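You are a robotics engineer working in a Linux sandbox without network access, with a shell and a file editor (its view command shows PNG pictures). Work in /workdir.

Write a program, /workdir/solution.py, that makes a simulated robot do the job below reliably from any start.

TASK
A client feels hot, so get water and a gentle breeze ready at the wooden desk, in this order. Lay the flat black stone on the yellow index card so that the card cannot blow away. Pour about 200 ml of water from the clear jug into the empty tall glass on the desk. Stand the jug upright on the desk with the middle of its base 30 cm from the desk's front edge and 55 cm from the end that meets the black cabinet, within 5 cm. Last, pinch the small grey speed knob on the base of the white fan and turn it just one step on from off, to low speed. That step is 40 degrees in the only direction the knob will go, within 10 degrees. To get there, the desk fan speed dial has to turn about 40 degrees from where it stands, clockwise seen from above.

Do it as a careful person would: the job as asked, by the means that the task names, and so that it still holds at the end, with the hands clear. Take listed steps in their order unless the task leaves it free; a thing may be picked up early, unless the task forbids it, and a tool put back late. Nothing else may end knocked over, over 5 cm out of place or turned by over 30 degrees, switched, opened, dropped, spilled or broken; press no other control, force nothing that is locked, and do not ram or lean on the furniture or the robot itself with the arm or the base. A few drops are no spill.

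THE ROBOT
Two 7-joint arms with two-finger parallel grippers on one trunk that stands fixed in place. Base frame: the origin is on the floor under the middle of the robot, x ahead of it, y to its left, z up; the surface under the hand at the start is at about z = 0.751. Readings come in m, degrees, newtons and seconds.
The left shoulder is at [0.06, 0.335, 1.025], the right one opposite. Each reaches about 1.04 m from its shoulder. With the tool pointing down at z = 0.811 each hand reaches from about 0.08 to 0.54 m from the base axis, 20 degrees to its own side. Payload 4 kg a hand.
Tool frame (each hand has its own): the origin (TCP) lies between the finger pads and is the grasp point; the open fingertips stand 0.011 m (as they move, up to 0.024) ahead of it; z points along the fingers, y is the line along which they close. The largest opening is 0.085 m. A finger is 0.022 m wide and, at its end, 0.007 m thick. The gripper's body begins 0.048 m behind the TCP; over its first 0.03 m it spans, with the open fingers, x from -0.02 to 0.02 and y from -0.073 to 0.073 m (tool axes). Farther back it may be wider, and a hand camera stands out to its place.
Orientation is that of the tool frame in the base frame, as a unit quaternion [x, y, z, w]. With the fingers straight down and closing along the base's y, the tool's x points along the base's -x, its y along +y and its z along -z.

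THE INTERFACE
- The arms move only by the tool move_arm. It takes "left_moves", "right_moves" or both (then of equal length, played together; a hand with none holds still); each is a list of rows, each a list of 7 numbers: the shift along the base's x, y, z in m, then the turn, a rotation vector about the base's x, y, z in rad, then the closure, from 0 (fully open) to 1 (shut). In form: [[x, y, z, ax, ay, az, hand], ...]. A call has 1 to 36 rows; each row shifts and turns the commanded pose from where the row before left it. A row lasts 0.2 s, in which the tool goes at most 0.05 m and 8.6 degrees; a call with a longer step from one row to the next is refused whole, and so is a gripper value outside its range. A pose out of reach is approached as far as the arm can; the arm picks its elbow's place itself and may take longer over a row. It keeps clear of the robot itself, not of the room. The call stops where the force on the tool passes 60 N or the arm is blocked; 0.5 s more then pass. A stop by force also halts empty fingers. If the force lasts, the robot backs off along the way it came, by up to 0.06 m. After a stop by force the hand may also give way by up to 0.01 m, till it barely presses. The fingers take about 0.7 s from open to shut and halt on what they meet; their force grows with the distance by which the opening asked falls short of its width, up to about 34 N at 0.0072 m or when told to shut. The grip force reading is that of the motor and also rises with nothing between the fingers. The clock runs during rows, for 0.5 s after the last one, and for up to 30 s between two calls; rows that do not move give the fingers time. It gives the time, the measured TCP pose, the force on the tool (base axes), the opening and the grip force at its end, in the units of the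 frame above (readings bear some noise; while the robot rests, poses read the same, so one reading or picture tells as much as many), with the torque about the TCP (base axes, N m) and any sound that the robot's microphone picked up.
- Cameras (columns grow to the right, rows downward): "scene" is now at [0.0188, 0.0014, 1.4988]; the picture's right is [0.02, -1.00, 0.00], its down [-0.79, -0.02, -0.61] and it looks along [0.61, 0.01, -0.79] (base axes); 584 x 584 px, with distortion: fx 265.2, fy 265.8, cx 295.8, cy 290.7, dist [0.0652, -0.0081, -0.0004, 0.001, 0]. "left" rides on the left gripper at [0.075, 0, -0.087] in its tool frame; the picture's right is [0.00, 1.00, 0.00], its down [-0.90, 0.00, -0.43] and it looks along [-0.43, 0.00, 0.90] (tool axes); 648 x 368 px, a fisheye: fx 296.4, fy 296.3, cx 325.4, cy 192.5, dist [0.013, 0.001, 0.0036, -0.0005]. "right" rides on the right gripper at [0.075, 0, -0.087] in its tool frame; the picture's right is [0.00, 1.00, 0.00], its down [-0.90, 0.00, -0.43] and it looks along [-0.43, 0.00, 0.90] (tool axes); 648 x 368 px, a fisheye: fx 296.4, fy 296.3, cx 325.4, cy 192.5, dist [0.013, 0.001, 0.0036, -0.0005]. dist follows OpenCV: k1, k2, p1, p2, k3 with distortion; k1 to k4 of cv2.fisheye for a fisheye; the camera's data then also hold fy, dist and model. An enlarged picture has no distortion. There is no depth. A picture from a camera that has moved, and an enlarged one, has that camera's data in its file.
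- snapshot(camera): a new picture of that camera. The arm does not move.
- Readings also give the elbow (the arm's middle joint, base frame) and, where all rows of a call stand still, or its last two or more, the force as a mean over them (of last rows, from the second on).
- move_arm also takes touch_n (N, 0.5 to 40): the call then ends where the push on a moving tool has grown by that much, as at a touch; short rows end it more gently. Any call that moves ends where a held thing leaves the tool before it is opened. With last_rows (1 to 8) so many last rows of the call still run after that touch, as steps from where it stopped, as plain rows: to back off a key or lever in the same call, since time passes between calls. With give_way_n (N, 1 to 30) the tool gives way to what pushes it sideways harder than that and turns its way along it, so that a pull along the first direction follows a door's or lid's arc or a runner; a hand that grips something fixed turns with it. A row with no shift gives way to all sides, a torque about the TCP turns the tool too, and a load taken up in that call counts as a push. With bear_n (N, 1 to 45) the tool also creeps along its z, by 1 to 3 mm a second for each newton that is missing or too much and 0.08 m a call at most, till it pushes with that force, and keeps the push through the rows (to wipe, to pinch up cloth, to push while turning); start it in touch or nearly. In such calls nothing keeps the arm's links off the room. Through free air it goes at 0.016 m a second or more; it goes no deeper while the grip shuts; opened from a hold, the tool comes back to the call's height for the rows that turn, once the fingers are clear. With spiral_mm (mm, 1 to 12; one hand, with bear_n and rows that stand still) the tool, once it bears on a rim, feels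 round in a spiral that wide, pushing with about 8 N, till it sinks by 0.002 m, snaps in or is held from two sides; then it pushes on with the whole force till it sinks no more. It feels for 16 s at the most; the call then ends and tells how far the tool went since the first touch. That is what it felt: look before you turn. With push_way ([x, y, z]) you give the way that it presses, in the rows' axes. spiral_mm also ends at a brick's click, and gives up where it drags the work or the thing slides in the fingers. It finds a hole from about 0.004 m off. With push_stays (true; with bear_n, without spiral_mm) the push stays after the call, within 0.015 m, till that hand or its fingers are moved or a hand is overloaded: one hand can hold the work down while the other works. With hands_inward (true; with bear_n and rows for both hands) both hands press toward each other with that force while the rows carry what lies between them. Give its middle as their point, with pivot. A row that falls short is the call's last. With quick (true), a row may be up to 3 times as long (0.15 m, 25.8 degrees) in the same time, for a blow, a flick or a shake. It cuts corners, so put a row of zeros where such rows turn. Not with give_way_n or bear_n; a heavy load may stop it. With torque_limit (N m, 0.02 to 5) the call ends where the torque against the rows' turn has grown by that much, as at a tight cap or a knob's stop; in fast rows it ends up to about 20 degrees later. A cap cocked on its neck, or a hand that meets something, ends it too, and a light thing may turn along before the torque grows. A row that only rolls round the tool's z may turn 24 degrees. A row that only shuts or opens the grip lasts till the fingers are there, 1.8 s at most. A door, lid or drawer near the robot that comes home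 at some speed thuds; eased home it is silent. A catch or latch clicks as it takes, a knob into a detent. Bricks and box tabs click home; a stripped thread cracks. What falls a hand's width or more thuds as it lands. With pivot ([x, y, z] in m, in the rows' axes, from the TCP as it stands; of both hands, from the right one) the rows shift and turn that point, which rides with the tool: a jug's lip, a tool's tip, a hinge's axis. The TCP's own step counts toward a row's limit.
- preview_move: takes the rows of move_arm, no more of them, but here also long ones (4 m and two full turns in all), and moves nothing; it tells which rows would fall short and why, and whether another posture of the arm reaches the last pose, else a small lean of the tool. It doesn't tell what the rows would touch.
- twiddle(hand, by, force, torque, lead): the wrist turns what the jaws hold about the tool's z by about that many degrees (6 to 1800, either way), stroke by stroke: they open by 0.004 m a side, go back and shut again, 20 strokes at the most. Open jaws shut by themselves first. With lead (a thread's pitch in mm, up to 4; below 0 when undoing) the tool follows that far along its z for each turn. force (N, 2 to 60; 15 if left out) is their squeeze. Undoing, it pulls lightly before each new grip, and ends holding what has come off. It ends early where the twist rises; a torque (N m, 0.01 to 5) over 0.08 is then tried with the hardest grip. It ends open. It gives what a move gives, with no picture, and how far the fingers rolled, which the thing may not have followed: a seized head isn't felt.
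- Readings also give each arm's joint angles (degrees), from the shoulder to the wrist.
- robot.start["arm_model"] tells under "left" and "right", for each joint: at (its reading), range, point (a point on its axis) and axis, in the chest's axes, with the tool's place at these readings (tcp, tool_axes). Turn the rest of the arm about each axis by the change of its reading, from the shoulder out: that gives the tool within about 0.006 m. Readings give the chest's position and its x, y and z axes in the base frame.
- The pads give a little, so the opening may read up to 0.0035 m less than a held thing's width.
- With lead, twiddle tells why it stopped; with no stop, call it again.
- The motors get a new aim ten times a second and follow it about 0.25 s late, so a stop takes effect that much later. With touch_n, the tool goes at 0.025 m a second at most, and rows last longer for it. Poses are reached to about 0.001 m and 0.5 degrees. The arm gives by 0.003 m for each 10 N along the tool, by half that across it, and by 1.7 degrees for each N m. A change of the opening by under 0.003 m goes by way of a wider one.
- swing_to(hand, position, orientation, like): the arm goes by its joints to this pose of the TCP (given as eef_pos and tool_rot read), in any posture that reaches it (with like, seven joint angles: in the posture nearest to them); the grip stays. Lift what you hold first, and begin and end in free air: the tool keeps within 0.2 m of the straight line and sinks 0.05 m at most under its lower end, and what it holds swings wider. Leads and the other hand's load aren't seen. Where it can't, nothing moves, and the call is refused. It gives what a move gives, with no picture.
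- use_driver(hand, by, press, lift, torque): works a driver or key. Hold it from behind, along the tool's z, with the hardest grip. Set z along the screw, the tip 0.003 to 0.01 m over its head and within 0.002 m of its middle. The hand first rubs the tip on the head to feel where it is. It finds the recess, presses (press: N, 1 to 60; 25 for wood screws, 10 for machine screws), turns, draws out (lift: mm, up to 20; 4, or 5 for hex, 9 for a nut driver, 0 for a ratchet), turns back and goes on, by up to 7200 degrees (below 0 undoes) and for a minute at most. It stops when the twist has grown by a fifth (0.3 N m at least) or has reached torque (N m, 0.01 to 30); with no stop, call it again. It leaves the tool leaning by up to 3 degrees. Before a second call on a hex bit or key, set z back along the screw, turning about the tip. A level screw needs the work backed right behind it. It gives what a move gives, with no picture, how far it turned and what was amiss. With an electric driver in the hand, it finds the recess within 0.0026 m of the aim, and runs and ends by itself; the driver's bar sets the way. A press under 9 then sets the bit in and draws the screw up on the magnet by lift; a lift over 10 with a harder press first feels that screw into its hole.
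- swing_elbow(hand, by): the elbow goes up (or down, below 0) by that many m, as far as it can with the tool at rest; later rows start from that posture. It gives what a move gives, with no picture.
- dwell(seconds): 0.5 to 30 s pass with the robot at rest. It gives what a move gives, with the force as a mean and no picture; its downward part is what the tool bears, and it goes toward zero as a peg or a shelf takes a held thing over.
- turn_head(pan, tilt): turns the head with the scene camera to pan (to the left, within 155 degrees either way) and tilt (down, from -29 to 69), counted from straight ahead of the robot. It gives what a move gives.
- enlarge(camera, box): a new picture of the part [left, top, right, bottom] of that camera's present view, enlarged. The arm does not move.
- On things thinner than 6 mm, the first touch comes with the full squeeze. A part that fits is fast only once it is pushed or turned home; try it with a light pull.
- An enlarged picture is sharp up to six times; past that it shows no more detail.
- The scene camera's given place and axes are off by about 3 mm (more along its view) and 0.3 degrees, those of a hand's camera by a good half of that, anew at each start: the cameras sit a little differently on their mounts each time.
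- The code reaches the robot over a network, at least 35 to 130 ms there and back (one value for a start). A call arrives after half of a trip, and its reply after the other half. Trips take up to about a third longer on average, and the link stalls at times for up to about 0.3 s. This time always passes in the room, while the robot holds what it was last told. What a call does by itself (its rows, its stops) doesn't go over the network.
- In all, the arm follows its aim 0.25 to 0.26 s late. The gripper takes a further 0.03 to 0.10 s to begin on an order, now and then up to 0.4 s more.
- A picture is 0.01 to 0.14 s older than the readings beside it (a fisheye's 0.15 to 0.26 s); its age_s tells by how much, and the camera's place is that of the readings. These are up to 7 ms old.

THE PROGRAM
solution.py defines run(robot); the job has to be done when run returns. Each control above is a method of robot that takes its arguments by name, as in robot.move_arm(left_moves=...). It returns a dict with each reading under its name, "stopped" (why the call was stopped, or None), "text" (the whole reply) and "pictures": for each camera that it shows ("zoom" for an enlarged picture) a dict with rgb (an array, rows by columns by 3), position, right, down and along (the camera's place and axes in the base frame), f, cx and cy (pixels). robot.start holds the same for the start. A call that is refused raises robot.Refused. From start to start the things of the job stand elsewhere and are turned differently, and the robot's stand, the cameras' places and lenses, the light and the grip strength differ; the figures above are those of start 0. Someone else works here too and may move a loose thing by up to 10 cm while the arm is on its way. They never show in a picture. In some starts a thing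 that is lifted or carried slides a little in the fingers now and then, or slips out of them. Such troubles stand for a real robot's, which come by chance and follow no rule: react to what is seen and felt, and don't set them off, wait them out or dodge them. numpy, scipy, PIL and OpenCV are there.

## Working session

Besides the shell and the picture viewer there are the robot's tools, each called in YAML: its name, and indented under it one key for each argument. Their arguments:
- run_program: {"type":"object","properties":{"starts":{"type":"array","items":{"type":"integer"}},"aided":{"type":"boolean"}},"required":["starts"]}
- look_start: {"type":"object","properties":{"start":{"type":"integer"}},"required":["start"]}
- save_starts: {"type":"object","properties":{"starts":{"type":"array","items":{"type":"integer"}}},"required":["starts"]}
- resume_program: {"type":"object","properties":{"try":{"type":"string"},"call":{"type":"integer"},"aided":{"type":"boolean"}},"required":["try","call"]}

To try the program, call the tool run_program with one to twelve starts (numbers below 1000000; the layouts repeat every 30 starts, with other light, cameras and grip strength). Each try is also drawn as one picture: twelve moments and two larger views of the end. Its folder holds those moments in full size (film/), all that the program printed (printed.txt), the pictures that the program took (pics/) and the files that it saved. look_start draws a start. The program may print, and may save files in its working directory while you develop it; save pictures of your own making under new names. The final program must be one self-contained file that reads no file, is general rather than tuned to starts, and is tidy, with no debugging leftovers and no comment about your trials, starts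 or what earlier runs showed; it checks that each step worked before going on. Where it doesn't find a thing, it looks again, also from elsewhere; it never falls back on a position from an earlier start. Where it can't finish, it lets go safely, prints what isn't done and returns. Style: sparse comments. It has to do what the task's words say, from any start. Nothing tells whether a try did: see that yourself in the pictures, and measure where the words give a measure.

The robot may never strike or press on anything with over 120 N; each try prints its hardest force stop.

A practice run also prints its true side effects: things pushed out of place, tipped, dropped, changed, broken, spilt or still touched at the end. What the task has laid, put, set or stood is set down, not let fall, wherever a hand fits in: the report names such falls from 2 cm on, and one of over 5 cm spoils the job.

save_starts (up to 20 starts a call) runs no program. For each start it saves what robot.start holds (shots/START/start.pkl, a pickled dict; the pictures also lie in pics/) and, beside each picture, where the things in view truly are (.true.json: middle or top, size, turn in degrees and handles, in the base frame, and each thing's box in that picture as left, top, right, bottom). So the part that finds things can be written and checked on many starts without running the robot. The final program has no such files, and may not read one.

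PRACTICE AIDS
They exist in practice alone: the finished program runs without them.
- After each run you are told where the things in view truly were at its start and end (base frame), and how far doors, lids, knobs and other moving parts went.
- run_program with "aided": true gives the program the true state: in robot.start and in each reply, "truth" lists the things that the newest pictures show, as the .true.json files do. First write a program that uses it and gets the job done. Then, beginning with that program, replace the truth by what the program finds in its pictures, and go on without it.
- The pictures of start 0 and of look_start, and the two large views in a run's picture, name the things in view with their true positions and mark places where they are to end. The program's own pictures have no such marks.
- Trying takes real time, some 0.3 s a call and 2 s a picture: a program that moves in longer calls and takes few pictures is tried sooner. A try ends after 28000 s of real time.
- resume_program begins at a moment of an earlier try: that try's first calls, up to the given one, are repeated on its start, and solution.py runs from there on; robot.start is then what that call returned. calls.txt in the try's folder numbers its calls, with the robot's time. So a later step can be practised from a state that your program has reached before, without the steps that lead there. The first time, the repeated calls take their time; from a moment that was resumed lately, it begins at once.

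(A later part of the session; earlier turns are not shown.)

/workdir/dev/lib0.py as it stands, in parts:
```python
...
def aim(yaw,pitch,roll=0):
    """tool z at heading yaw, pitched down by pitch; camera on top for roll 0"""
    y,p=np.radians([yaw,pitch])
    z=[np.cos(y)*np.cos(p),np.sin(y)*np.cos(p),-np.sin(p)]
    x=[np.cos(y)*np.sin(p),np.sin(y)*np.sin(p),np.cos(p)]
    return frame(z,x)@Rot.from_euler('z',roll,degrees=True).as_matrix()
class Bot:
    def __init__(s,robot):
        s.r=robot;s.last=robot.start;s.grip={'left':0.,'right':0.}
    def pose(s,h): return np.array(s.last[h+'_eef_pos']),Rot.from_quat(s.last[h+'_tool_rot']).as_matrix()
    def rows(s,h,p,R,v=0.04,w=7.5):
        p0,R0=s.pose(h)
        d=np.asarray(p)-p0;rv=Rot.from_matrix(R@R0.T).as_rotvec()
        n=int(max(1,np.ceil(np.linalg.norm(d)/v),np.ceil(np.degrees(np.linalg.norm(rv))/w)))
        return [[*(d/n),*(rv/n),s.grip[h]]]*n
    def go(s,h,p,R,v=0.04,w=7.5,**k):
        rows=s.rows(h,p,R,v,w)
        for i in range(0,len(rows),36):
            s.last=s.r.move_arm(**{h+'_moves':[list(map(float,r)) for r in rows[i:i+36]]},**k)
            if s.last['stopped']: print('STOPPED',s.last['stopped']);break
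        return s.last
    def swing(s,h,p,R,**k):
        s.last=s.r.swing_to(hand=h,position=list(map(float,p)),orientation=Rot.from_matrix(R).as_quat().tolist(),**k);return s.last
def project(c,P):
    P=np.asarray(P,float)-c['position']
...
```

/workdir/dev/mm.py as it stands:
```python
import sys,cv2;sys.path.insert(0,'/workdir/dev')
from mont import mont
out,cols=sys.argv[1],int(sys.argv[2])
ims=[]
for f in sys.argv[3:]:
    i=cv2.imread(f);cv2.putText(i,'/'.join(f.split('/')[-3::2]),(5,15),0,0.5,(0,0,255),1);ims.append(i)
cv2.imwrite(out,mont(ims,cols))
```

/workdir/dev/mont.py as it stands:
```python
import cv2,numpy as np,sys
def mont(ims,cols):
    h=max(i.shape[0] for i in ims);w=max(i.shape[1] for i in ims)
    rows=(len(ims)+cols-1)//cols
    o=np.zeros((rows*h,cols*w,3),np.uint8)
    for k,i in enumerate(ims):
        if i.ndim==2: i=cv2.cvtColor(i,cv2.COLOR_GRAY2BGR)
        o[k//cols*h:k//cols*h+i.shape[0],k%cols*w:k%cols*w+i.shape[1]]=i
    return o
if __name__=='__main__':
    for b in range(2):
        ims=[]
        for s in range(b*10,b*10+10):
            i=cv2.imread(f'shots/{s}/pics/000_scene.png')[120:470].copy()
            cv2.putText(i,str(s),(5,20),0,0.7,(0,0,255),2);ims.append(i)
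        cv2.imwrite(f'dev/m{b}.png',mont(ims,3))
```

View /workdir/dev/a.png

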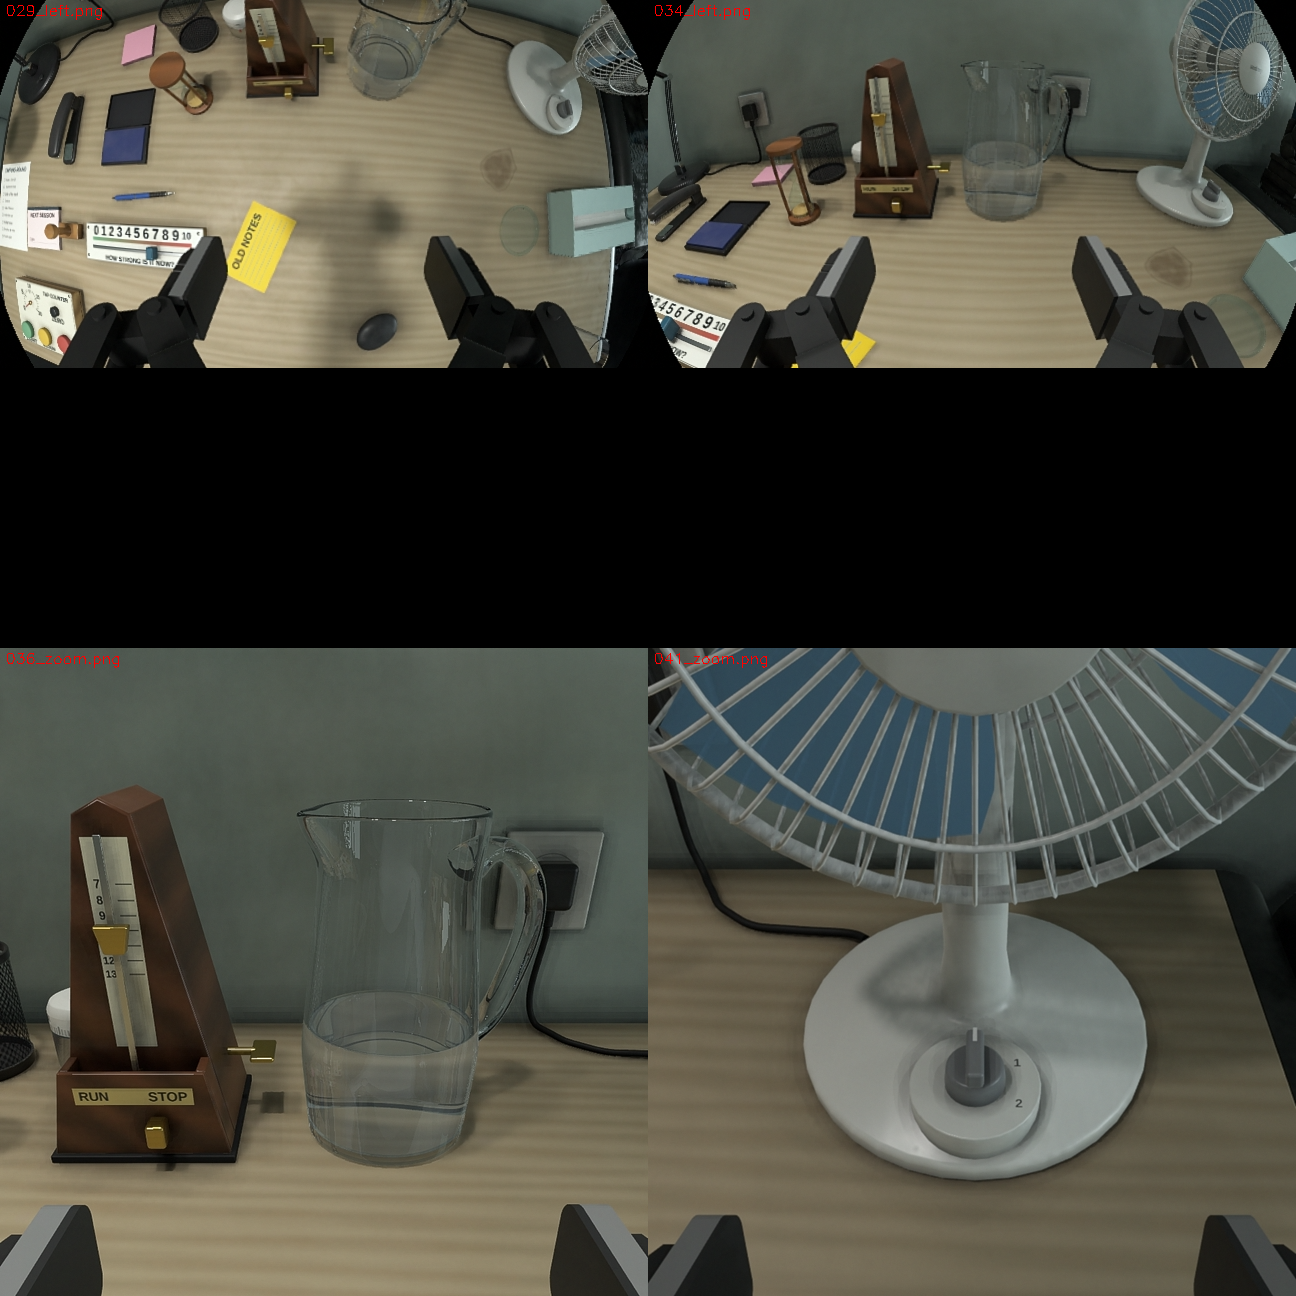

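```bash
cd /workdir; cat > dev/rect.py <<'E'
import sys,json;sys.path.insert(0,'/workdir/dev')
from lib0 import *
from mont import mont
def load(f):
    c=json.load(open(f.replace('.png','.json')));c={k:(np.array(v) if isinstance(v,list) else v) for k,v in c.items()}
    c['rgb']=cv2.imread(f)[...,::-1].copy();return c
def rect(c,o,ex,ey,xr,yr,res,grid=0.01,gain=1.6):
    xs=np.arange(xr[0],xr[1],res);ys=np.arange(yr[1],yr[0],-res)
    X,Y=np.meshgrid(xs,ys)
    P=np.asarray(o)+X[...,None]*np.asarray(ex)+Y[...,None]*np.asarray(ey)
    uv=project(c,P).astype(np.float32)
    im=cv2.remap(c['rgb'][...,::-1].copy(),uv[...,0],uv[...,1],cv2.INTER_CUBIC)
    im=np.clip(im*gain,0,255).astype(np.uint8)
    if grid:
        for x in np.arange(np.ceil(xr[0]/grid),xr[1]/grid):
            for y in np.arange(np.ceil(yr[0]/grid),yr[1]/grid):
                p=(int(round((x*grid-xr[0])/res)),int(round((yr[1]-y*grid)/res)))
                cv2.circle(im,p,2 if x%5==0 and y%5==0 else 1,(0,0,255) if x==0 or y==0 else (0,255,255),-1)
    return im
if __name__=='__main__':
    d=np.array([np.cos(np.radians(-66.3)),np.sin(np.radians(-66.3)),0]);n=np.array([-d[1],d[0],0])
    o=np.array([0.827,0.084,0.751])
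    a=load('runs/004_start5/pics/005_zoom.png');b=load('runs/004_start5/pics/036_zoom.png')
    ims=[rect(c,o,d,[0,0,1],(-0.11,0.11),(-0.02,0.23),0.00035) for c in (a,b)]
    ims+=[rect(a,o+[0,0,0.209],d,n,(-0.11,0.11),(-0.08,0.08),0.00035)]
    cv2.imwrite('dev/a.png',mont(ims,3))
E
python3 dev/rect.py
```

```text
(no output)
```

View /workdir/dev/a.png

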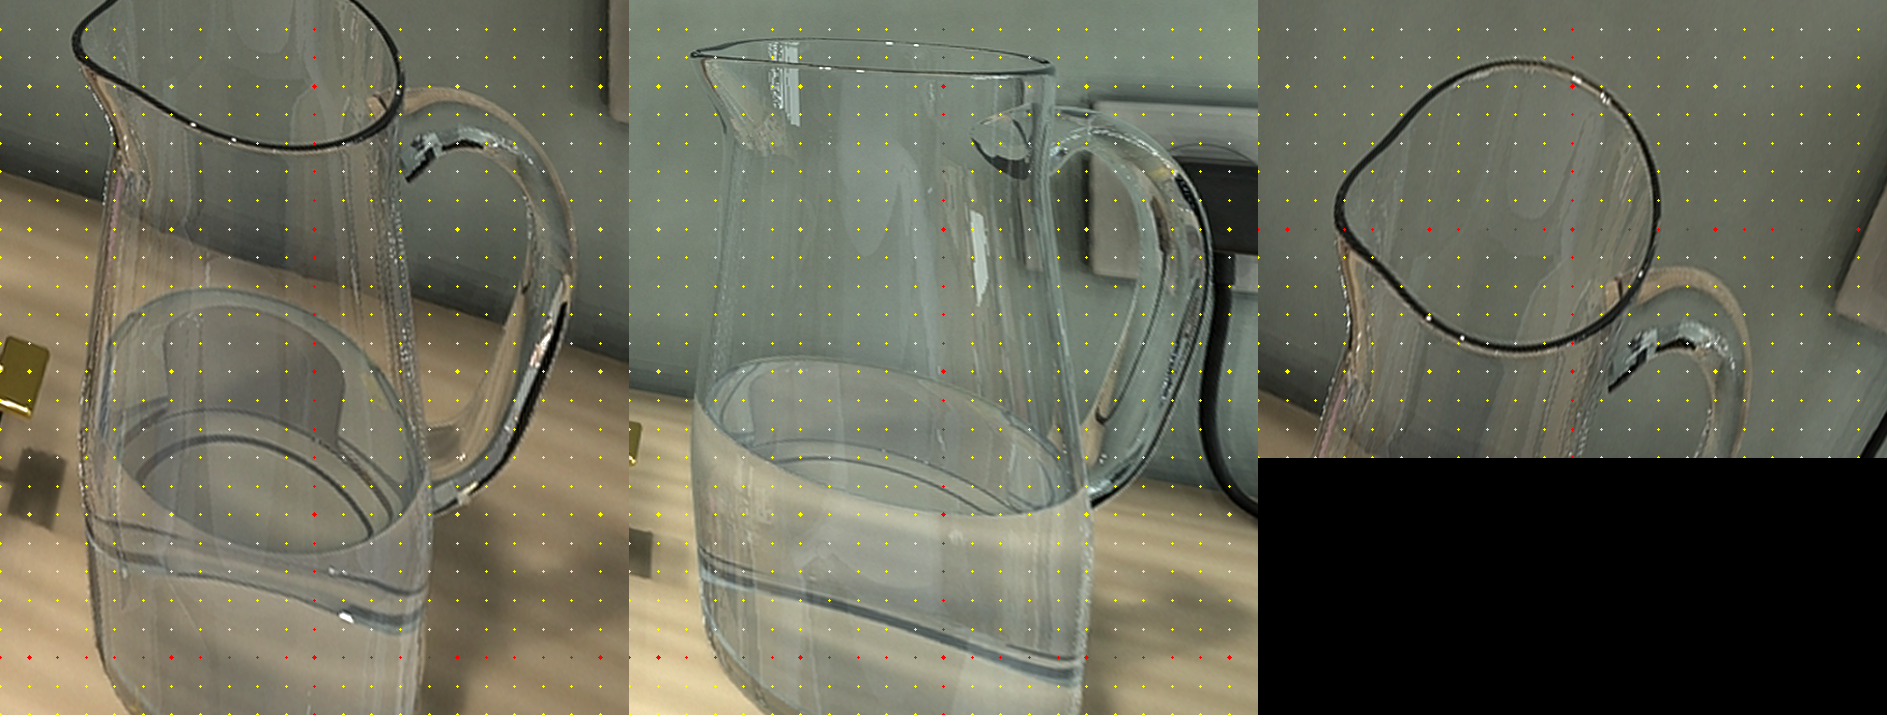

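```bash
cd /workdir; cat >> dev/lib0.py <<'E'
def turn_z(b,h,deg):
    n=int(np.ceil(abs(deg)/20))
    b.last=b.r.move_arm(**{h+'_moves':[[0,0,0,0,0,float(np.radians(deg)/n),b.grip[h]]]*n})
def setgrip(b,h,g,n=1):
    b.grip[h]=g
    b.last=b.r.move_arm(**{h+'_moves':[[0,0,0,0,0,0,g]]*n});return b.last
def tr(r): return {t['name']:t for t in r['truth']}
def show(b,h,tag,name='water jug'):
    r=b.last;j=tr(r).get(name,{})
    print(tag,r['stopped'],'p',r[h+'_eef_pos'],'F',r.get(h+'_mean force',r[h+'_ft_force']),'T',r[h+'_ft_torque'],'o',r[h+'_opening'],r[h+'_gripper_force'],'q',r[h+'_joint angles'],'el',r[h+'_elbow'],'|',j.get('centre'),j.get('yaw'),j.get('tilt'),j.get('handles'),[ (k,v) for k,v in r.items() if 'sound' in k or 'hear' in k])
def zoom(b,P,w,cam='scene'):
    c=b.r.snapshot(camera=cam)['pictures'][cam] if cam!='scene' or not hasattr(b,'sc') else b.sc
    if cam=='scene': b.sc=c
    u,v=project(c,P)
    return b.r.enlarge(camera=cam,box=[int(u-w),int(v-w),int(u+w),int(v+w)])['pictures']['zoom']
def jugpose(r):
    j=tr(r)['water jug'];a=np.radians(j['yaw']);d=np.array([np.cos(a),np.sin(a),0])
    return np.array([*j['centre'][:2],0.751])-0.023*d,d,j['yaw']
E
cat > solution.py <<'E'
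import sys,os
sys.path.insert(0,'/workdir/dev')
from lib0 import *
def run(robot):
    b=Bot(robot);h='left'
    b.go('right',[0.30,-0.42,1.2],aim(0,90,180))
    turn_z(b,h,170)
    b.last=robot.snapshot(camera='scene')
    for pitch,r,z in ((15,0.100,0.135),(40,0.098,0.135),(10,0.09,0.135),(45,0.085,0.175)):
        b.last=robot.snapshot(camera='scene')
        o,d,yaw=jugpose(b.last)
        R=aim(yaw+180,pitch);p=o+r*d+[0,0,z]
        setgrip(b,h,0.3)
        b.go(h,p-0.09*R[:,2],R);show(b,h,'pre')
        b.go(h,p,R,v=0.01);show(b,h,'at')
        setgrip(b,h,1.0);show(b,h,'shut')
        for dz in (0.005,0.01,0.02,0.04):
            b.go(h,p+[0,0,dz],R,v=0.003);show(b,h,'up')
        b.last=robot.dwell(seconds=5);show(b,h,'dwell')
        zoom(b,o+[0,0,0.12],60)
        b.last=robot.dwell(seconds=10);show(b,h,'dwell')
        b.go(h,p,R,v=0.003);show(b,h,'down')
        setgrip(b,h,0.3);show(b,h,'open')
        b.go(h,p-0.09*R[:,2],R,v=0.02)
E
```

```text
(no output)
```

run_program:
  starts: [0]
  aided: true

```text
start 0: the program ran to its end; ended at 149 s after 64 calls; force stops 1, the hardest at 60 N; side effects: none; picture: runs/005_start0/film.png
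truly, at the start (base frame, m): spa stone middle [0.297, 0.341, 0.761], turned -54.0 degrees; index card middle [0.651, 0.24, 0.752], turned 118.0 degrees; water jug middle [0.797, 0.054, 0.856], turned 171.0 degrees; tall glass middle [0.293, 0.024, 0.83], turned 56.0 degrees; desk top [0.72, 0.297, 0.751], turned -90.0 degrees; desk fan speed dial middle [0.765, -0.26, 0.798], turned to 0.0 degrees (shut 0.0, open 120.0); desk fan vanes middle [0.793, -0.26, 1.016], turned to 0.0 degrees (shut 0.0, open 180.0); tissue middle [0.56, -0.335, 0.805]; glass coaster middle [0.54, -0.15, 0.755], turned -90.0 degrees; open tissue box middle [0.555, -0.335, 0.786], turned -87.0 degrees; metronome weight middle [0.782, 0.27, 0.898], slid to -0.0 (shut -0.03, open 0.028); rating slider middle [0.506, 0.48, 0.782], slid to 0.14 (shut 0.0, open 0.2)
truly, at the end (base frame, m): spa stone middle [0.297, 0.341, 0.761], turned -54.0 degrees; index card middle [0.651, 0.24, 0.752], turned 118.0 degrees; water jug middle [0.672, 0.068, 0.856], turned 175.0 degrees; tall glass middle [0.293, 0.024, 0.83], turned 56.0 degrees; desk top [0.72, 0.297, 0.751], turned -90.0 degrees; desk fan speed dial middle [0.765, -0.26, 0.798], turned to 0.0 degrees (shut 0.0, open 120.0); metronome weight middle [0.782, 0.27, 0.898], slid to -0.0 (shut -0.03, open 0.028); winding key middle [0.835, 0.197, 0.801], turned to 0.0 degrees (shut 0.0, open 360.0); metronome catch middle [0.762, 0.256, 0.779], slid to 0.028 (shut 0.0, open 0.028); metronome rod middle [0.783, 0.27, 0.786], turned to -0.0 degrees (shut -34.0, open 34.0); metronome middle [0.825, 0.27, 0.86], turned -90.0 degrees; glass coaster middle [0.54, -0.15, 0.755], turned -90.0 degrees; desk fan vanes middle [0.793, -0.26, 1.016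], turned to 0.0 degrees (shut 0.0, open 180.0); hourglass middle [0.77, 0.42, 0.813], turned -90.0 degrees; desk fan plug middle [1.008, -0.05, 0.881], turned -90.0 degrees; desk fan middle [0.835, -0.26, 0.95], turned -90.0 degrees
truly, parts that move: desk fan speed dial turns from 0 (shut) to 120 (open) degrees: 0 at the start, 0 to 0 on the way, 0 at the end; desk fan vanes turns from 0 (shut) to 180 (open) degrees: 0 at the start, 0 to 0 on the way, 0 at the end; metronome weight slides from -30 (shut) to 28 (open) mm: -0 at the start, -0 to -0 on the way, -0 at the end; rating slider slides from 0 (shut) to 200 (open) mm: 140 at the start, 140 to 140 on the way, 140 at the end; metronome catch slides from 0 (shut) to 28 (open) mm: 28 at the start, 28 to 28 on the way, 28 at the end; winding key turns from 0 (shut) to 360 (open) degrees: 0 at the start, 0 to 0 on the way, 0 at the end; metronome rod turns from -34 (shut) to 34 (open) degrees: -0 at the start, -0 to -0 on the way, -0 at the end; dial turns from 0 (shut) to 355 (open) degrees: 0 at the start, 0 to 0 on the way, 0 at the end
, 106.8, -19.4, 7.5, 2.6] el [0.1795, 0.1914, 1.4008] | [0.758, 0.059, 0.856] 168.0 0 [[0.679, 0.076, 0.885]] []
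at None p [0.6973, 0.0724, 0.9278] F [-0.4, 0.5, -0.4] T [0.02, 0.0, 0.02] o 0.0592 0.1 q [39.9, 36.9, 20.5, 98.8, -20.7, 2.2, 4.4] el [0.2602, 0.1724, 1.3567] | [0.758, 0.059, 0.856] 168.0 0 [[0.679, 0.076, 0.885]] []
shut None p [0.6971, 0.0724, 0.9273] F [-0.2, -0.21, -0.21] T [0.02, -0.02, 0.05] o 0.0206 33.6 q [39.8, 36.9, 20.4, 98.8, -20.7, 2.1, 4.4] el [0.2562, 0.1729, 1.3593] | [0.758, 0.06, 0.856] 168.0 0 [[0.679, 0.076, 0.885]] []
up None p [0.6971, 0.0722, 0.9274] F [1.2, 0.8, -5.2] T [-0.08, -0.05, 0.05] o 0.0206 33.3 q [40.1, 36.9, 20.8, 98.7, -20.8, 2.3, 4.2] el [0.2594, 0.1688, 1.36] | [0.758, 0.059, 0.856] 168.0 0 [[0.679, 0.076, 0.885]] []
up None p [0.6994, 0.0716, 0.9342] F [1.7, -0.8, -11.1] T [0.06, 0.2, 0.01] o 0.0206 33.7 q [40.8, 36.6, 22.2, 97.2, -20.7, 5.2, 4.0] el [0.2542, 0.1694, 1.3595] | [0.756, 0.06, 0.86] 168.0 3 [[0.679, 0.076, 0.893]] []
up None p [0.6965, 0.072, 0.9509] F [0.8, -1.1, -12.1] T [0.06, 0.23, 0.05] o 0.0206 33.5 q [42.0, 34.9, 23.7, 97.3, -20.5, 6.5, 3.7] el [0.2439, 0.17, 1.3648] | [0.74, 0.063, 0.87] 168.0 12 [[0.669, 0.078, 0.915]] []
up None p [0.6977, 0.073, 0.9646] F [0.7, 0.1, -13.6] T [0.08, 0.26, -0.02] o 0.0206 33.4 q [42.5, 33.9, 24.7, 96.4, -19.8, 8.5, 3.8] el [0.2406, 0.1735, 1.3746] | [0.723, 0.067, 0.878] 168.0 25 [[0.663, 0.08, 0.937]] []
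dwell None p [0.6978, 0.0728, 0.9647] F [0.68, -0.13, -13.78] T [0.06, 0.18, 0.01] o 0.0206 33.9 q [42.6, 33.9, 24.7, 96.5, -19.8, 8.3, 3.8] el [0.2406, 0.1735, 1.3746] | [0.723, 0.067, 0.878] 168.0 25 [[0.663, 0.08, 0.937]] []
dwell None p [0.6978, 0.0728, 0.9647] F [0.72, -0.05, -13.67] T [0.07, 0.18, 0.02] o 0.0206 34.0 q [42.5, 33.9, 24.7, 96.5, -19.8, 8.3, 3.8] el [0.2406, 0.1735, 1.3746] | [0.723, 0.067, 0.878] 168.0 25 [[0.663, 0.08, 0.938]] []
down None p [0.7003, 0.0691, 0.9626] F [-7.1, 3.7, 29.4] T [0.22, -0.15, -0.09] o 0.0204 33.7 q [41.6, 34.2, 22.2, 99.1, -20.5, 1.3, 3.7] el [0.2437, 0.176, 1.3691] | [0.725, 0.065, 0.878] 169.0 26 [[0.666, 0.077, 0.939]] []
open stopped in row 1 (left hand): the force on the tool passed its limit at 60 N (the readings are from after the stop); the commanded pose is now the measured one p [0.6988, 0.0678, 0.9511] F [-11.65, 3.15, 28.0] T [-0.05, 0.21, -0.03] o 0.0315 9.2 q [41.7, 35.2, 22.4, 98.6, -20.5, 2.6, 3.5] el [0.2463, 0.1718, 1.3649] | [0.718, 0.063, 0.877] 171.0 23 [[0.655, 0.072, 0.934]] []
```

```bash
cd /workdir; cut -c1-330 runs/005_start0/printed.txt | sed 's/ q \[[^]]*\] el \[[^]]*\]//' ; python3 dev/mm.py dev/a.png 2 runs/005_start0/pics/*zoom.png
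```

```text
pre None p [0.6334, 0.0792, 0.9088] F [0.5, -0.4, -1.3] T [0.02, 0.01, 0.07] o 0.0596 0.0 | [0.797, 0.054, 0.856] 171.0 0 [[0.718, 0.067, 0.885]] []
at None p [0.7229, 0.0675, 0.8875] F [0.9, -0.2, 0.9] T [0.02, 0.03, -0.01] o 0.0596 0.1 | [0.797, 0.054, 0.856] 171.0 0 [[0.718, 0.067, 0.885]] []
shut None p [0.7226, 0.0664, 0.8873] F [-0.03, -0.13, 0.21] T [-0.07, 0.0, -0.18] o 0.0203 33.9 | [0.797, 0.054, 0.856] 170.0 0 [[0.718, 0.067, 0.885]] []
up None p [0.7225, 0.0664, 0.8873] F [3.8, -1.0, -5.7] T [-0.1, -0.26, -0.14] o 0.0203 33.4 | [0.797, 0.054, 0.856] 170.0 0 [[0.718, 0.067, 0.885]] []
up None p [0.7202, 0.0659, 0.8955] F [2.0, 0.0, -9.6] T [0.1, 0.16, 0.06] o 0.0203 33.9 | [0.794, 0.054, 0.86] 171.0 3 [[0.716, 0.067, 0.893]] []
up None p [0.7219, 0.0665, 0.9067] F [2.5, 0.6, -11.6] T [0.04, 0.28, -0.03] o 0.0203 33.5 | [0.792, 0.055, 0.865] 171.0 8 [[0.717, 0.067, 0.904]] []
up None p [0.7204, 0.0658, 0.9253] F [2.3, 0.2, -10.1] T [-0.01, 0.23, -0.03] o 0.0203 33.5 | [0.784, 0.056, 0.873] 171.0 16 [[0.716, 0.067, 0.923]] []
dwell None p [0.7206, 0.0658, 0.9255] F [1.92, -0.36, -10.75] T [0.04, 0.25, -0.03] o 0.0203 33.6 | [0.784, 0.056, 0.873] 171.0 16 [[0.716, 0.067, 0.923]] []
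dwell None p [0.7206, 0.0658, 0.9256] F [1.9, -0.48, -10.5] T [0.01, 0.27, 0.03] o 0.0203 34.2 | [0.784, 0.056, 0.873] 171.0 16 [[0.716, 0.067, 0.923]] []
down None p [0.7198, 0.065, 0.8929] F [-4.3, 0.9, -0.9] T [0.04, -0.07, 0.03] o 0.0203 33.5 | [0.794, 0.053, 0.858] 171.0 2 [[0.715, 0.066, 0.89]] []
open None p [0.72, 0.0648, 0.8933] F [-0.2, 0.22, -0.85] T [-0.01, 0.01, 0.01] o 0.0601 0.1 | [0.79, 0.054, 0.856] 171.0 0 [[0.711, 0.066, 0.885]] []
pre None p [0.6485, 0.0769, 0.945] F [0.0, 1.0, 0.0] T [-0.02, 0.0, 0.0] o 0.0601 0.0 | [0.79, 0.054, 0.856] 171.0 0 [[0.711, 0.066, 0.885]] []
at None p [0.7161, 0.0675, 0.8853] F [-0.3, -0.7, -0.1] T [0.01, 0.01, 0.0] o 0.0601 0.1 | [0.79, 0.054, 0.856] 171.0 0 [[0.711, 0.066, 0.885]] []
shut None p [0.7154, 0.0664, 0.885] F [-0.18, -0.97, 0.02] T [-0.05, 0.14, -0.02] o 0.0208 33.7 | [0.79, 0.054, 0.856] 171.0 0 [[0.711, 0.067, 0.885]] []
up None p [0.7182, 0.0665, 0.8882] F [2.2, -0.1, -8.3] T [-0.08, 0.05, -0.1] o 0.0208 33.6 | [0.792, 0.054, 0.858] 171.0 1 [[0.714, 0.067, 0.888]] []
up None p [0.7161, 0.066, 0.8966] F [3.5, -0.3, -9.4] T [0.05, 0.05, 0.04] o 0.0208 33.8 | [0.789, 0.054, 0.862] 171.0 5 [[0.712, 0.066, 0.896]] []
up None p [0.7144, 0.0654, 0.9077] F [3.5, 0.0, -9.7] T [0.0, 0.04, -0.02] o 0.0208 33.4 | [0.786, 0.054, 0.867] 171.0 9 [[0.712, 0.066, 0.908]] []
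up None p [0.7148, 0.0644, 0.926] F [2.8, -0.2, -9.3] T [0.03, 0.09, 0.06] o 0.0204 33.9 | [0.781, 0.054, 0.874] 171.0 18 [[0.714, 0.065, 0.926]] []
dwell None p [0.715, 0.0644, 0.9262] F [2.0, -0.19, -9.05] T [0.03, 0.06, 0.01] o 0.0204 34.5 | [0.781, 0.054, 0.874] 171.0 18 [[0.714, 0.065, 0.926]] []
dwell None p [0.7151, 0.0644, 0.9264] F [2.13, -0.31, -9.09] T [0.05, 0.05, 0.0] o 0.0204 33.8 | [0.781, 0.054, 0.874] 171.0 18 [[0.714, 0.065, 0.926]] []
down None p [0.7142, 0.0651, 0.8922] F [-6.3, 1.0, -0.6] T [0.05, -0.02, 0.06] o 0.0207 33.7 | [0.788, 0.053, 0.859] 171.0 3 [[0.71, 0.066, 0.891]] []
open None p [0.7142, 0.065, 0.8924] F [0.04, 0.04, -1.1] T [-0.03, 0.0, 0.01] o 0.0593 0.1 | [0.783, 0.053, 0.856] 171.0 0 [[0.704, 0.066, 0.885]] []
pre None p [0.6286, 0.0763, 0.9027] F [0.3, -0.4, -0.7] T [-0.01, -0.03, -0.02] o 0.0593 0.0 | [0.783, 0.053, 0.856] 171.0 0 [[0.704, 0.066, 0.885]] []
at None p [0.7159, 0.0637, 0.8862] F [0.2, 1.1, -0.4] T [0.0, 0.04, 0.05] o 0.0593 0.2 | [0.783, 0.053, 0.856] 171.0 0 [[0.704, 0.066, 0.885]] []
shut None p [0.7158, 0.0633, 0.8868] F [0.18, 0.09, 0.25] T [0.06, 0.0, 0.08] o 0.021 33.0 | [0.783, 0.053, 0.856] 171.0 0 [[0.704, 0.065, 0.885]] []
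up None p [0.7167, 0.0636, 0.8874] F [0.2, -0.1, -7.2] T [0.06, 0.08, 0.05] o 0.021 32.9 | [0.784, 0.053, 0.856] 171.0 0 [[0.704, 0.066, 0.885]] []
up None p [0.7184, 0.0632, 0.8969] F [1.7, -1.1, -9.0] T [0.03, 0.21, 0.02] o 0.0205 33.6 | [0.783, 0.053, 0.861] 171.0 4 [[0.706, 0.065, 0.895]] []
up None p [0.7164, 0.0635, 0.9054] F [2.4, -0.4, -9.4] T [0.03, 0.17, -0.01] o 0.0205 33.6 | [0.779, 0.053, 0.865] 171.0 7 [[0.704, 0.065, 0.903]] []
up None p [0.717, 0.0633, 0.9266] F [1.7, -0.5, -10.3] T [0.04, 0.2, -0.02] o 0.0205 33.7 | [0.772, 0.054, 0.874] 171.0 17 [[0.704, 0.065, 0.925]] []
dwell None p [0.7171, 0.0633, 0.9268] F [1.86, -0.48, -10.46] T [0.02, 0.16, 0.0] o 0.0205 33.6 | [0.772, 0.054, 0.874] 171.0 17 [[0.704, 0.065, 0.925]] []
dwell None p [0.717, 0.0633, 0.9269] F [1.86, -0.35, -10.5] T [0.06, 0.16, -0.02] o 0.0205 33.6 | [0.772, 0.054, 0.874] 171.0 17 [[0.704, 0.065, 0.925]] []
down None p [0.7152, 0.0615, 0.8987] F [-8.6, 2.0, 6.8] T [0.01, -0.28, 0.04] o 0.0181 25.3 | [0.767, 0.054, 0.863] 172.0 6 [[0.691, 0.065, 0.9]] []
open None p [0.7155, 0.061, 0.8998] F [-1.1, 0.02, -2.25] T [0.0, -0.06, 0.01] o 0.0592 0.1 | [0.758, 0.059, 0.856] 168.0 0 [[0.679, 0.076, 0.885]] []
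pre None p [0.6333, 0.0838, 0.9888] F [-0.2, -0.1, -0.3] T [-0.03, 0.03, 0.01] o 0.0592 0.1 | [0.758, 0.059, 0.856] 168.0 0 [[0.679, 0.076, 0.885]] []
at None p [0.6973, 0.0724, 0.9278] F [-0.4, 0.5, -0.4] T [0.02, 0.0, 0.02] o 0.0592 0.1 | [0.758, 0.059, 0.856] 168.0 0 [[0.679, 0.076, 0.885]] []
shut None p [0.6971, 0.0724, 0.9273] F [-0.2, -0.21, -0.21] T [0.02, -0.02, 0.05] o 0.0206 33.6 | [0.758, 0.06, 0.856] 168.0 0 [[0.679, 0.076, 0.885]] []
up None p [0.6971, 0.0722, 0.9274] F [1.2, 0.8, -5.2] T [-0.08, -0.05, 0.05] o 0.0206 33.3 | [0.758, 0.059, 0.856] 168.0 0 [[0.679, 0.076, 0.885]] []
up None p [0.6994, 0.0716, 0.9342] F [1.7, -0.8, -11.1] T [0.06, 0.2, 0.01] o 0.0206 33.7 | [0.756, 0.06, 0.86] 168.0 3 [[0.679, 0.076, 0.893]] []
up None p [0.6965, 0.072, 0.9509] F [0.8, -1.1, -12.1] T [0.06, 0.23, 0.05] o 0.0206 33.5 | [0.74, 0.063, 0.87] 168.0 12 [[0.669, 0.078, 0.915]] []
up None p [0.6977, 0.073, 0.9646] F [0.7, 0.1, -13.6] T [0.08, 0.26, -0.02] o 0.0206 33.4 | [0.723, 0.067, 0.878] 168.0 25 [[0.663, 0.08, 0.937]] []
dwell None p [0.6978, 0.0728, 0.9647] F [0.68, -0.13, -13.78] T [0.06, 0.18, 0.01] o 0.0206 33.9 | [0.723, 0.067, 0.878] 168.0 25 [[0.663, 0.08, 0.937]] []
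dwell None p [0.6978, 0.0728, 0.9647] F [0.72, -0.05, -13.67] T [0.07, 0.18, 0.02] o 0.0206 34.0 | [0.723, 0.067, 0.878] 168.0 25 [[0.663, 0.08, 0.938]] []
down None p [0.7003, 0.0691, 0.9626] F [-7.1, 3.7, 29.4] T [0.22, -0.15, -0.09] o 0.0204 33.7 | [0.725, 0.065, 0.878] 169.0 26 [[0.666, 0.077, 0.939]] []
open stopped in row 1 (left hand): the force on the tool passed its limit at 60 N (the readings are from after the stop); the commanded pose is now the measured one p [0.6988, 0.0678, 0.9511] F [-11.65, 3.15, 28.0] T [-0.05, 0.21, -0.03] o 0.0315 9.2 | [0.71
```

View /workdir/dev/a.png

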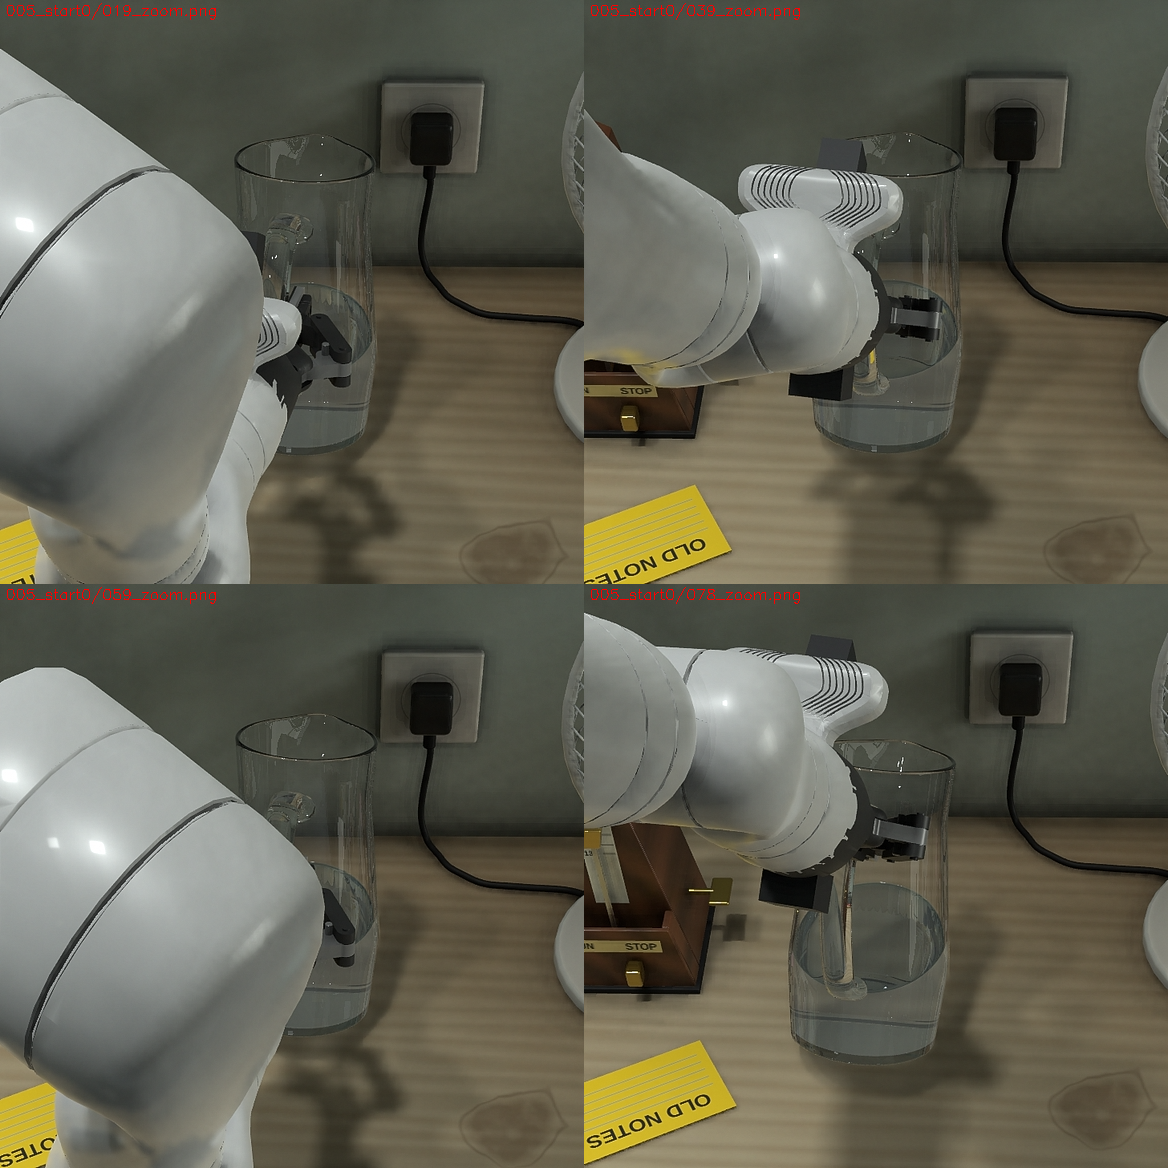

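```bash
cd /workdir; python3 - <<'E'
s=open('dev/lib0.py').read()
s=s.replace("s.r=robot;s.last=robot.start;s.grip={'left':0.,'right':0.}","s.r=robot;s.last=robot.start;s.grip={'left':0.,'right':0.};s.cmd={h:s.pose(h) for h in s.grip}")
s=s.replace("p0,R0=s.pose(h)\n","p0,R0=s.cmd[h]\n")
s=s.replace("""if s.last['stopped']: print('STOPPED',s.last['stopped']);break
""","""if s.last['stopped']: print('STOPPED',s.last['stopped']);s.cmd[h]=s.pose(h);return s.last
        s.cmd[h]=(np.array(p,float),R)
""")
s=s.replace("**k);return s.last\ndef project","**k);s.cmd[h]=(np.array(p,float),R);return s.last\ndef project")
s=s.replace("b.grip[h]]]*n})\ndef setgrip","b.grip[h]]]*n})\n    b.cmd[h]=(b.cmd[h][0],Rot.from_euler('z',deg,degrees=True).as_matrix()@b.cmd[h][1])\ndef setgrip")
s=s.replace("""'q',r[h+'_joint angles'],'el',r[h+'_elbow'],""","""*(['q',r[h+'_joint angles'],'el',r[h+'_elbow']] if q else []),""").replace("name='water jug'):","name='water jug',q=False):")
s+='''
def settle(b,h,p,R,sq=0.6):
    """lower until the desk bears the load"""
    p0,R0=b.cmd[h]
    b.go(h,p,R,v=0.003,w=1)
'''
open('dev/lib0.py','w').write(s)
E
cat > solution.py <<'E'
import sys,os
sys.path.insert(0,'/workdir/dev')
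from lib0 import *
def run(robot):
    b=Bot(robot);h='left'
    b.go('right',[0.30,-0.42,1.2],aim(0,90,180))
    turn_z(b,h,170)
    # gripper outline
    b.go(h,[0.5,0.0,1.0],aim(-90,20,0));show(b,h,'o',q=True)
    zoom(b,[0.5,0.12,1.04],100)
    b.go(h,[0.5,0.0,1.0],aim(-90,0,45));show(b,h,'o',q=True)
    zoom(b,[0.5,0.12,1.0],100)
    b.go(h,[0.5,0.0,1.0],aim(-90,0,-45));show(b,h,'o',q=True)
    zoom(b,[0.5,0.12,1.0],100)
    setgrip(b,h,0.85)
    zoom(b,[0.5,0.12,1.0],100)
    b.go(h,[0.55,0.0,1.0],aim(-10,30,0));show(b,h,'o',q=True)
    b.go('right',[0.45,-0.3,1.1],aim(70,20,180));show(b,'right','o',q=True)
    for pitch,r,z,lean in ((15,0.098,0.115,-18),(35,0.098,0.115,-18),(15,0.103,0.14,0)):
        b.last=robot.snapshot(camera='scene')
        o,d,yaw=jugpose(b.last)
        t=np.array([-d[1],d[0],0])
        R=Rot.from_rotvec(t*np.radians(-lean)).as_matrix()@aim(yaw+90,pitch);p=o+r*d+[0,0,z]+0.003*t
        setgrip(b,h,0.55)
        b.go(h,p-0.08*R[:,2],R);show(b,h,'pre',q=True)
        b.go(h,p,R,v=0.01);show(b,h,'at')
        robot.snapshot(camera=h)
        setgrip(b,h,1.0);show(b,h,'shut')
        zoom(b,o+[0,0,0.12]+0.04*d,50)
        for dz in (0.005,0.01,0.02,0.04):
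            b.go(h,p+[0,0,dz],R,v=0.003);show(b,h,'up')
        b.last=robot.dwell(seconds=5);show(b,h,'dwell')
        zoom(b,o+[0,0,0.14]+0.04*d,50)
        b.last=robot.dwell(seconds=10);show(b,h,'dwell')
        b.go(h,p+[0,0,0.005],R,v=0.003);show(b,h,'down')
        setgrip(b,h,0.55);show(b,h,'open')
        b.go(h,p-0.08*R[:,2],R,v=0.02)
E
```

```text
(no output)
```

run_program:
  starts: [7]
  aided: true

```text
start 7: the program ran to its end; ended at 130 s after 64 calls; force stops 0; side effects: none; picture: runs/006_start7/film.png
truly, at the start (base frame, m): spa stone middle [0.456, -0.017, 0.761], turned 151.0 degrees; index card middle [0.506, 0.21, 0.752], turned 169.0 degrees; water jug middle [0.703, 0.048, 0.856], turned -95.0 degrees; tall glass middle [0.333, -0.29, 0.83], turned 179.0 degrees; desk top [0.72, 0.297, 0.751], turned -90.0 degrees; desk fan speed dial middle [0.765, -0.26, 0.798], turned to 0.0 degrees (shut 0.0, open 120.0); tissue middle [0.56, -0.335, 0.805]; desk fan vanes middle [0.793, -0.26, 1.016], turned to 0.0 degrees (shut 0.0, open 180.0); metronome weight middle [0.782, 0.27, 0.898], slid to -0.0 (shut -0.03, open 0.028); open tissue box middle [0.555, -0.335, 0.786], turned -87.0 degrees; glass coaster middle [0.54, -0.15, 0.755], turned -90.0 degrees
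truly, at the end (base frame, m): spa stone middle [0.456, -0.017, 0.761], turned 151.0 degrees; index card middle [0.506, 0.21, 0.752], turned 169.0 degrees; water jug middle [0.697, 0.029, 0.856], turned -95.0 degrees; tall glass middle [0.333, -0.29, 0.83], turned 179.0 degrees; desk fan speed dial middle [0.765, -0.26, 0.798], turned to 0.0 degrees (shut 0.0, open 120.0); glass coaster middle [0.54, -0.15, 0.755], turned -90.0 degrees; desk fan vanes middle [0.793, -0.26, 1.016], turned to 0.0 degrees (shut 0.0, open 180.0); desk fan middle [0.835, -0.26, 0.95], turned -90.0 degrees; tissue middle [0.56, -0.335, 0.805]; open tissue box middle [0.555, -0.335, 0.786], turned -87.0 degrees; winding key middle [0.835, 0.197, 0.801], turned to 0.0 degrees (shut 0.0, open 360.0); metronome rod middle [0.783, 0.27, 0.786], turned to -0.0 degrees (shut -34.0, open 34.0); desk fan cord middle [0.958, -0.09, 0.773]; metronome middle [0.825, 0.27, 0.86], turned -90.0 degrees; desk fan plug middle [1.008, -0.05, 0.881], turned -90.0 degrees
truly, parts that move: desk fan speed dial turns from 0 (shut) to 120 (open) degrees: 0 at the start, 0 to 0 on the way, 0 at the end; desk fan vanes turns from 0 (shut) to 180 (open) degrees: 0 at the start, 0 to 0 on the way, 0 at the end; metronome weight slides from -30 (shut) to 28 (open) mm: -0 at the start, -0 to -0 on the way, -0 at the end; metronome catch slides from 0 (shut) to 28 (open) mm: 28 at the start, 28 to 28 on the way, 28 at the end; winding key turns from 0 (shut) to 360 (open) degrees: 0 at the start, 0 to 0 on the way, 0 at the end; metronome rod turns from -34 (shut) to 34 (open) degrees: -0 at the start, -0 to -0 on the way, -0 at the end
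-15.5] T [-1.23, 0.13, -0.02] o 0.0212 29.9 | [0.701, 0.035, 0.875] -98.0 13 [[0.692, -0.037, 0.92]] []
dwell None p [0.6935, -0.0357, 0.9028] F [-0.07, 0.04, -15.26] T [-1.22, 0.11, -0.01] o 0.0212 29.7 | [0.701, 0.035, 0.875] -98.0 13 [[0.692, -0.037, 0.92]] []
dwell None p [0.6935, -0.0356, 0.9028] F [0.02, -0.02, -15.22] T [-1.21, 0.13, -0.02] o 0.0212 29.7 | [0.7, 0.035, 0.875] -98.0 13 [[0.692, -0.037, 0.92]] []
down None p [0.6934, -0.037, 0.8737] F [-1.5, -2.2, -5.9] T [-0.32, -0.05, 0.02] o 0.0179 27.4 | [0.699, 0.038, 0.859] -96.0 3 [[0.69, -0.041, 0.892]] []
open None p [0.6939, -0.0373, 0.8752] F [-1.17, -3.01, -2.53] T [-0.05, -0.04, 0.11] o 0.0382 0.0 | [0.697, 0.034, 0.856] -96.0 0 [[0.689, -0.046, 0.885]] []
pre None p [0.6155, -0.0371, 0.9125] F [-0.8, -0.5, 1.4] T [0.03, 0.02, 0.0] o 0.0386 0.0 q [18.8, 67.8, -54.0, 109.9, -37.6, -95.7, 46.2] el [0.428, 0.2119, 1.1874] | [0.697, 0.034, 0.856] -96.0 0 [[0.689, -0.046, 0.885]] []
at None p [0.6921, -0.0458, 0.8903] F [0.8, 0.2, -0.1] T [0.01, -0.03, -0.01] o 0.0387 0.1 | [0.697, 0.034, 0.856] -96.0 0 [[0.689, -0.046, 0.885]] []
shut None p [0.6919, -0.0462, 0.8905] F [0.04, -0.27, 0.19] T [-0.08, 0.03, 0.03] o 0.0148 29.8 | [0.697, 0.034, 0.856] -96.0 0 [[0.688, -0.046, 0.885]] []
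up None p [0.6918, -0.0451, 0.8915] F [0.1, 1.2, -9.1] T [-0.33, -0.01, -0.04] o 0.0148 29.2 | [0.697, 0.034, 0.856] -96.0 0 [[0.689, -0.045, 0.886]] []
up None p [0.6919, -0.0458, 0.8959] F [-0.1, 1.0, -10.3] T [-0.73, 0.06, 0.0] o 0.0148 30.0 | [0.697, 0.033, 0.859] -96.0 2 [[0.689, -0.046, 0.89]] []
up None p [0.6923, -0.0457, 0.9059] F [0.2, 0.9, -12.9] T [-0.81, 0.04, -0.02] o 0.0156 30.2 | [0.697, 0.03, 0.864] -96.0 6 [[0.689, -0.047, 0.901]] []
up None p [0.6935, -0.0458, 0.9246] F [0.8, -0.3, -14.5] T [-1.18, 0.02, 0.0] o 0.0215 29.6 | [0.695, 0.023, 0.87] -94.0 12 [[0.69, -0.05, 0.915]] []
dwell None p [0.6936, -0.0456, 0.9247] F [-0.09, 0.05, -15.21] T [-1.23, 0.03, 0.0] o 0.0215 30.2 | [0.695, 0.023, 0.87] -94.0 12 [[0.691, -0.05, 0.915]] []
dwell None p [0.6936, -0.0456, 0.9247] F [-0.15, -0.02, -15.13] T [-1.18, 0.04, 0.02] o 0.0215 29.8 | [0.695, 0.023, 0.87] -94.0 12 [[0.691, -0.05, 0.915]] []
down None p [0.6917, -0.0471, 0.8972] F [-0.4, -2.1, -5.8] T [-0.45, -0.04, 0.05] o 0.0163 29.3 | [0.697, 0.031, 0.858] -96.0 1 [[0.689, -0.049, 0.888]] []
open None p [0.6916, -0.0471, 0.8978] F [-0.33, -0.46, -1.05] T [0.01, -0.01, 0.0] o 0.039 0.0 | [0.697, 0.029, 0.856] -95.0 0 [[0.689, -0.051, 0.885]] []
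```

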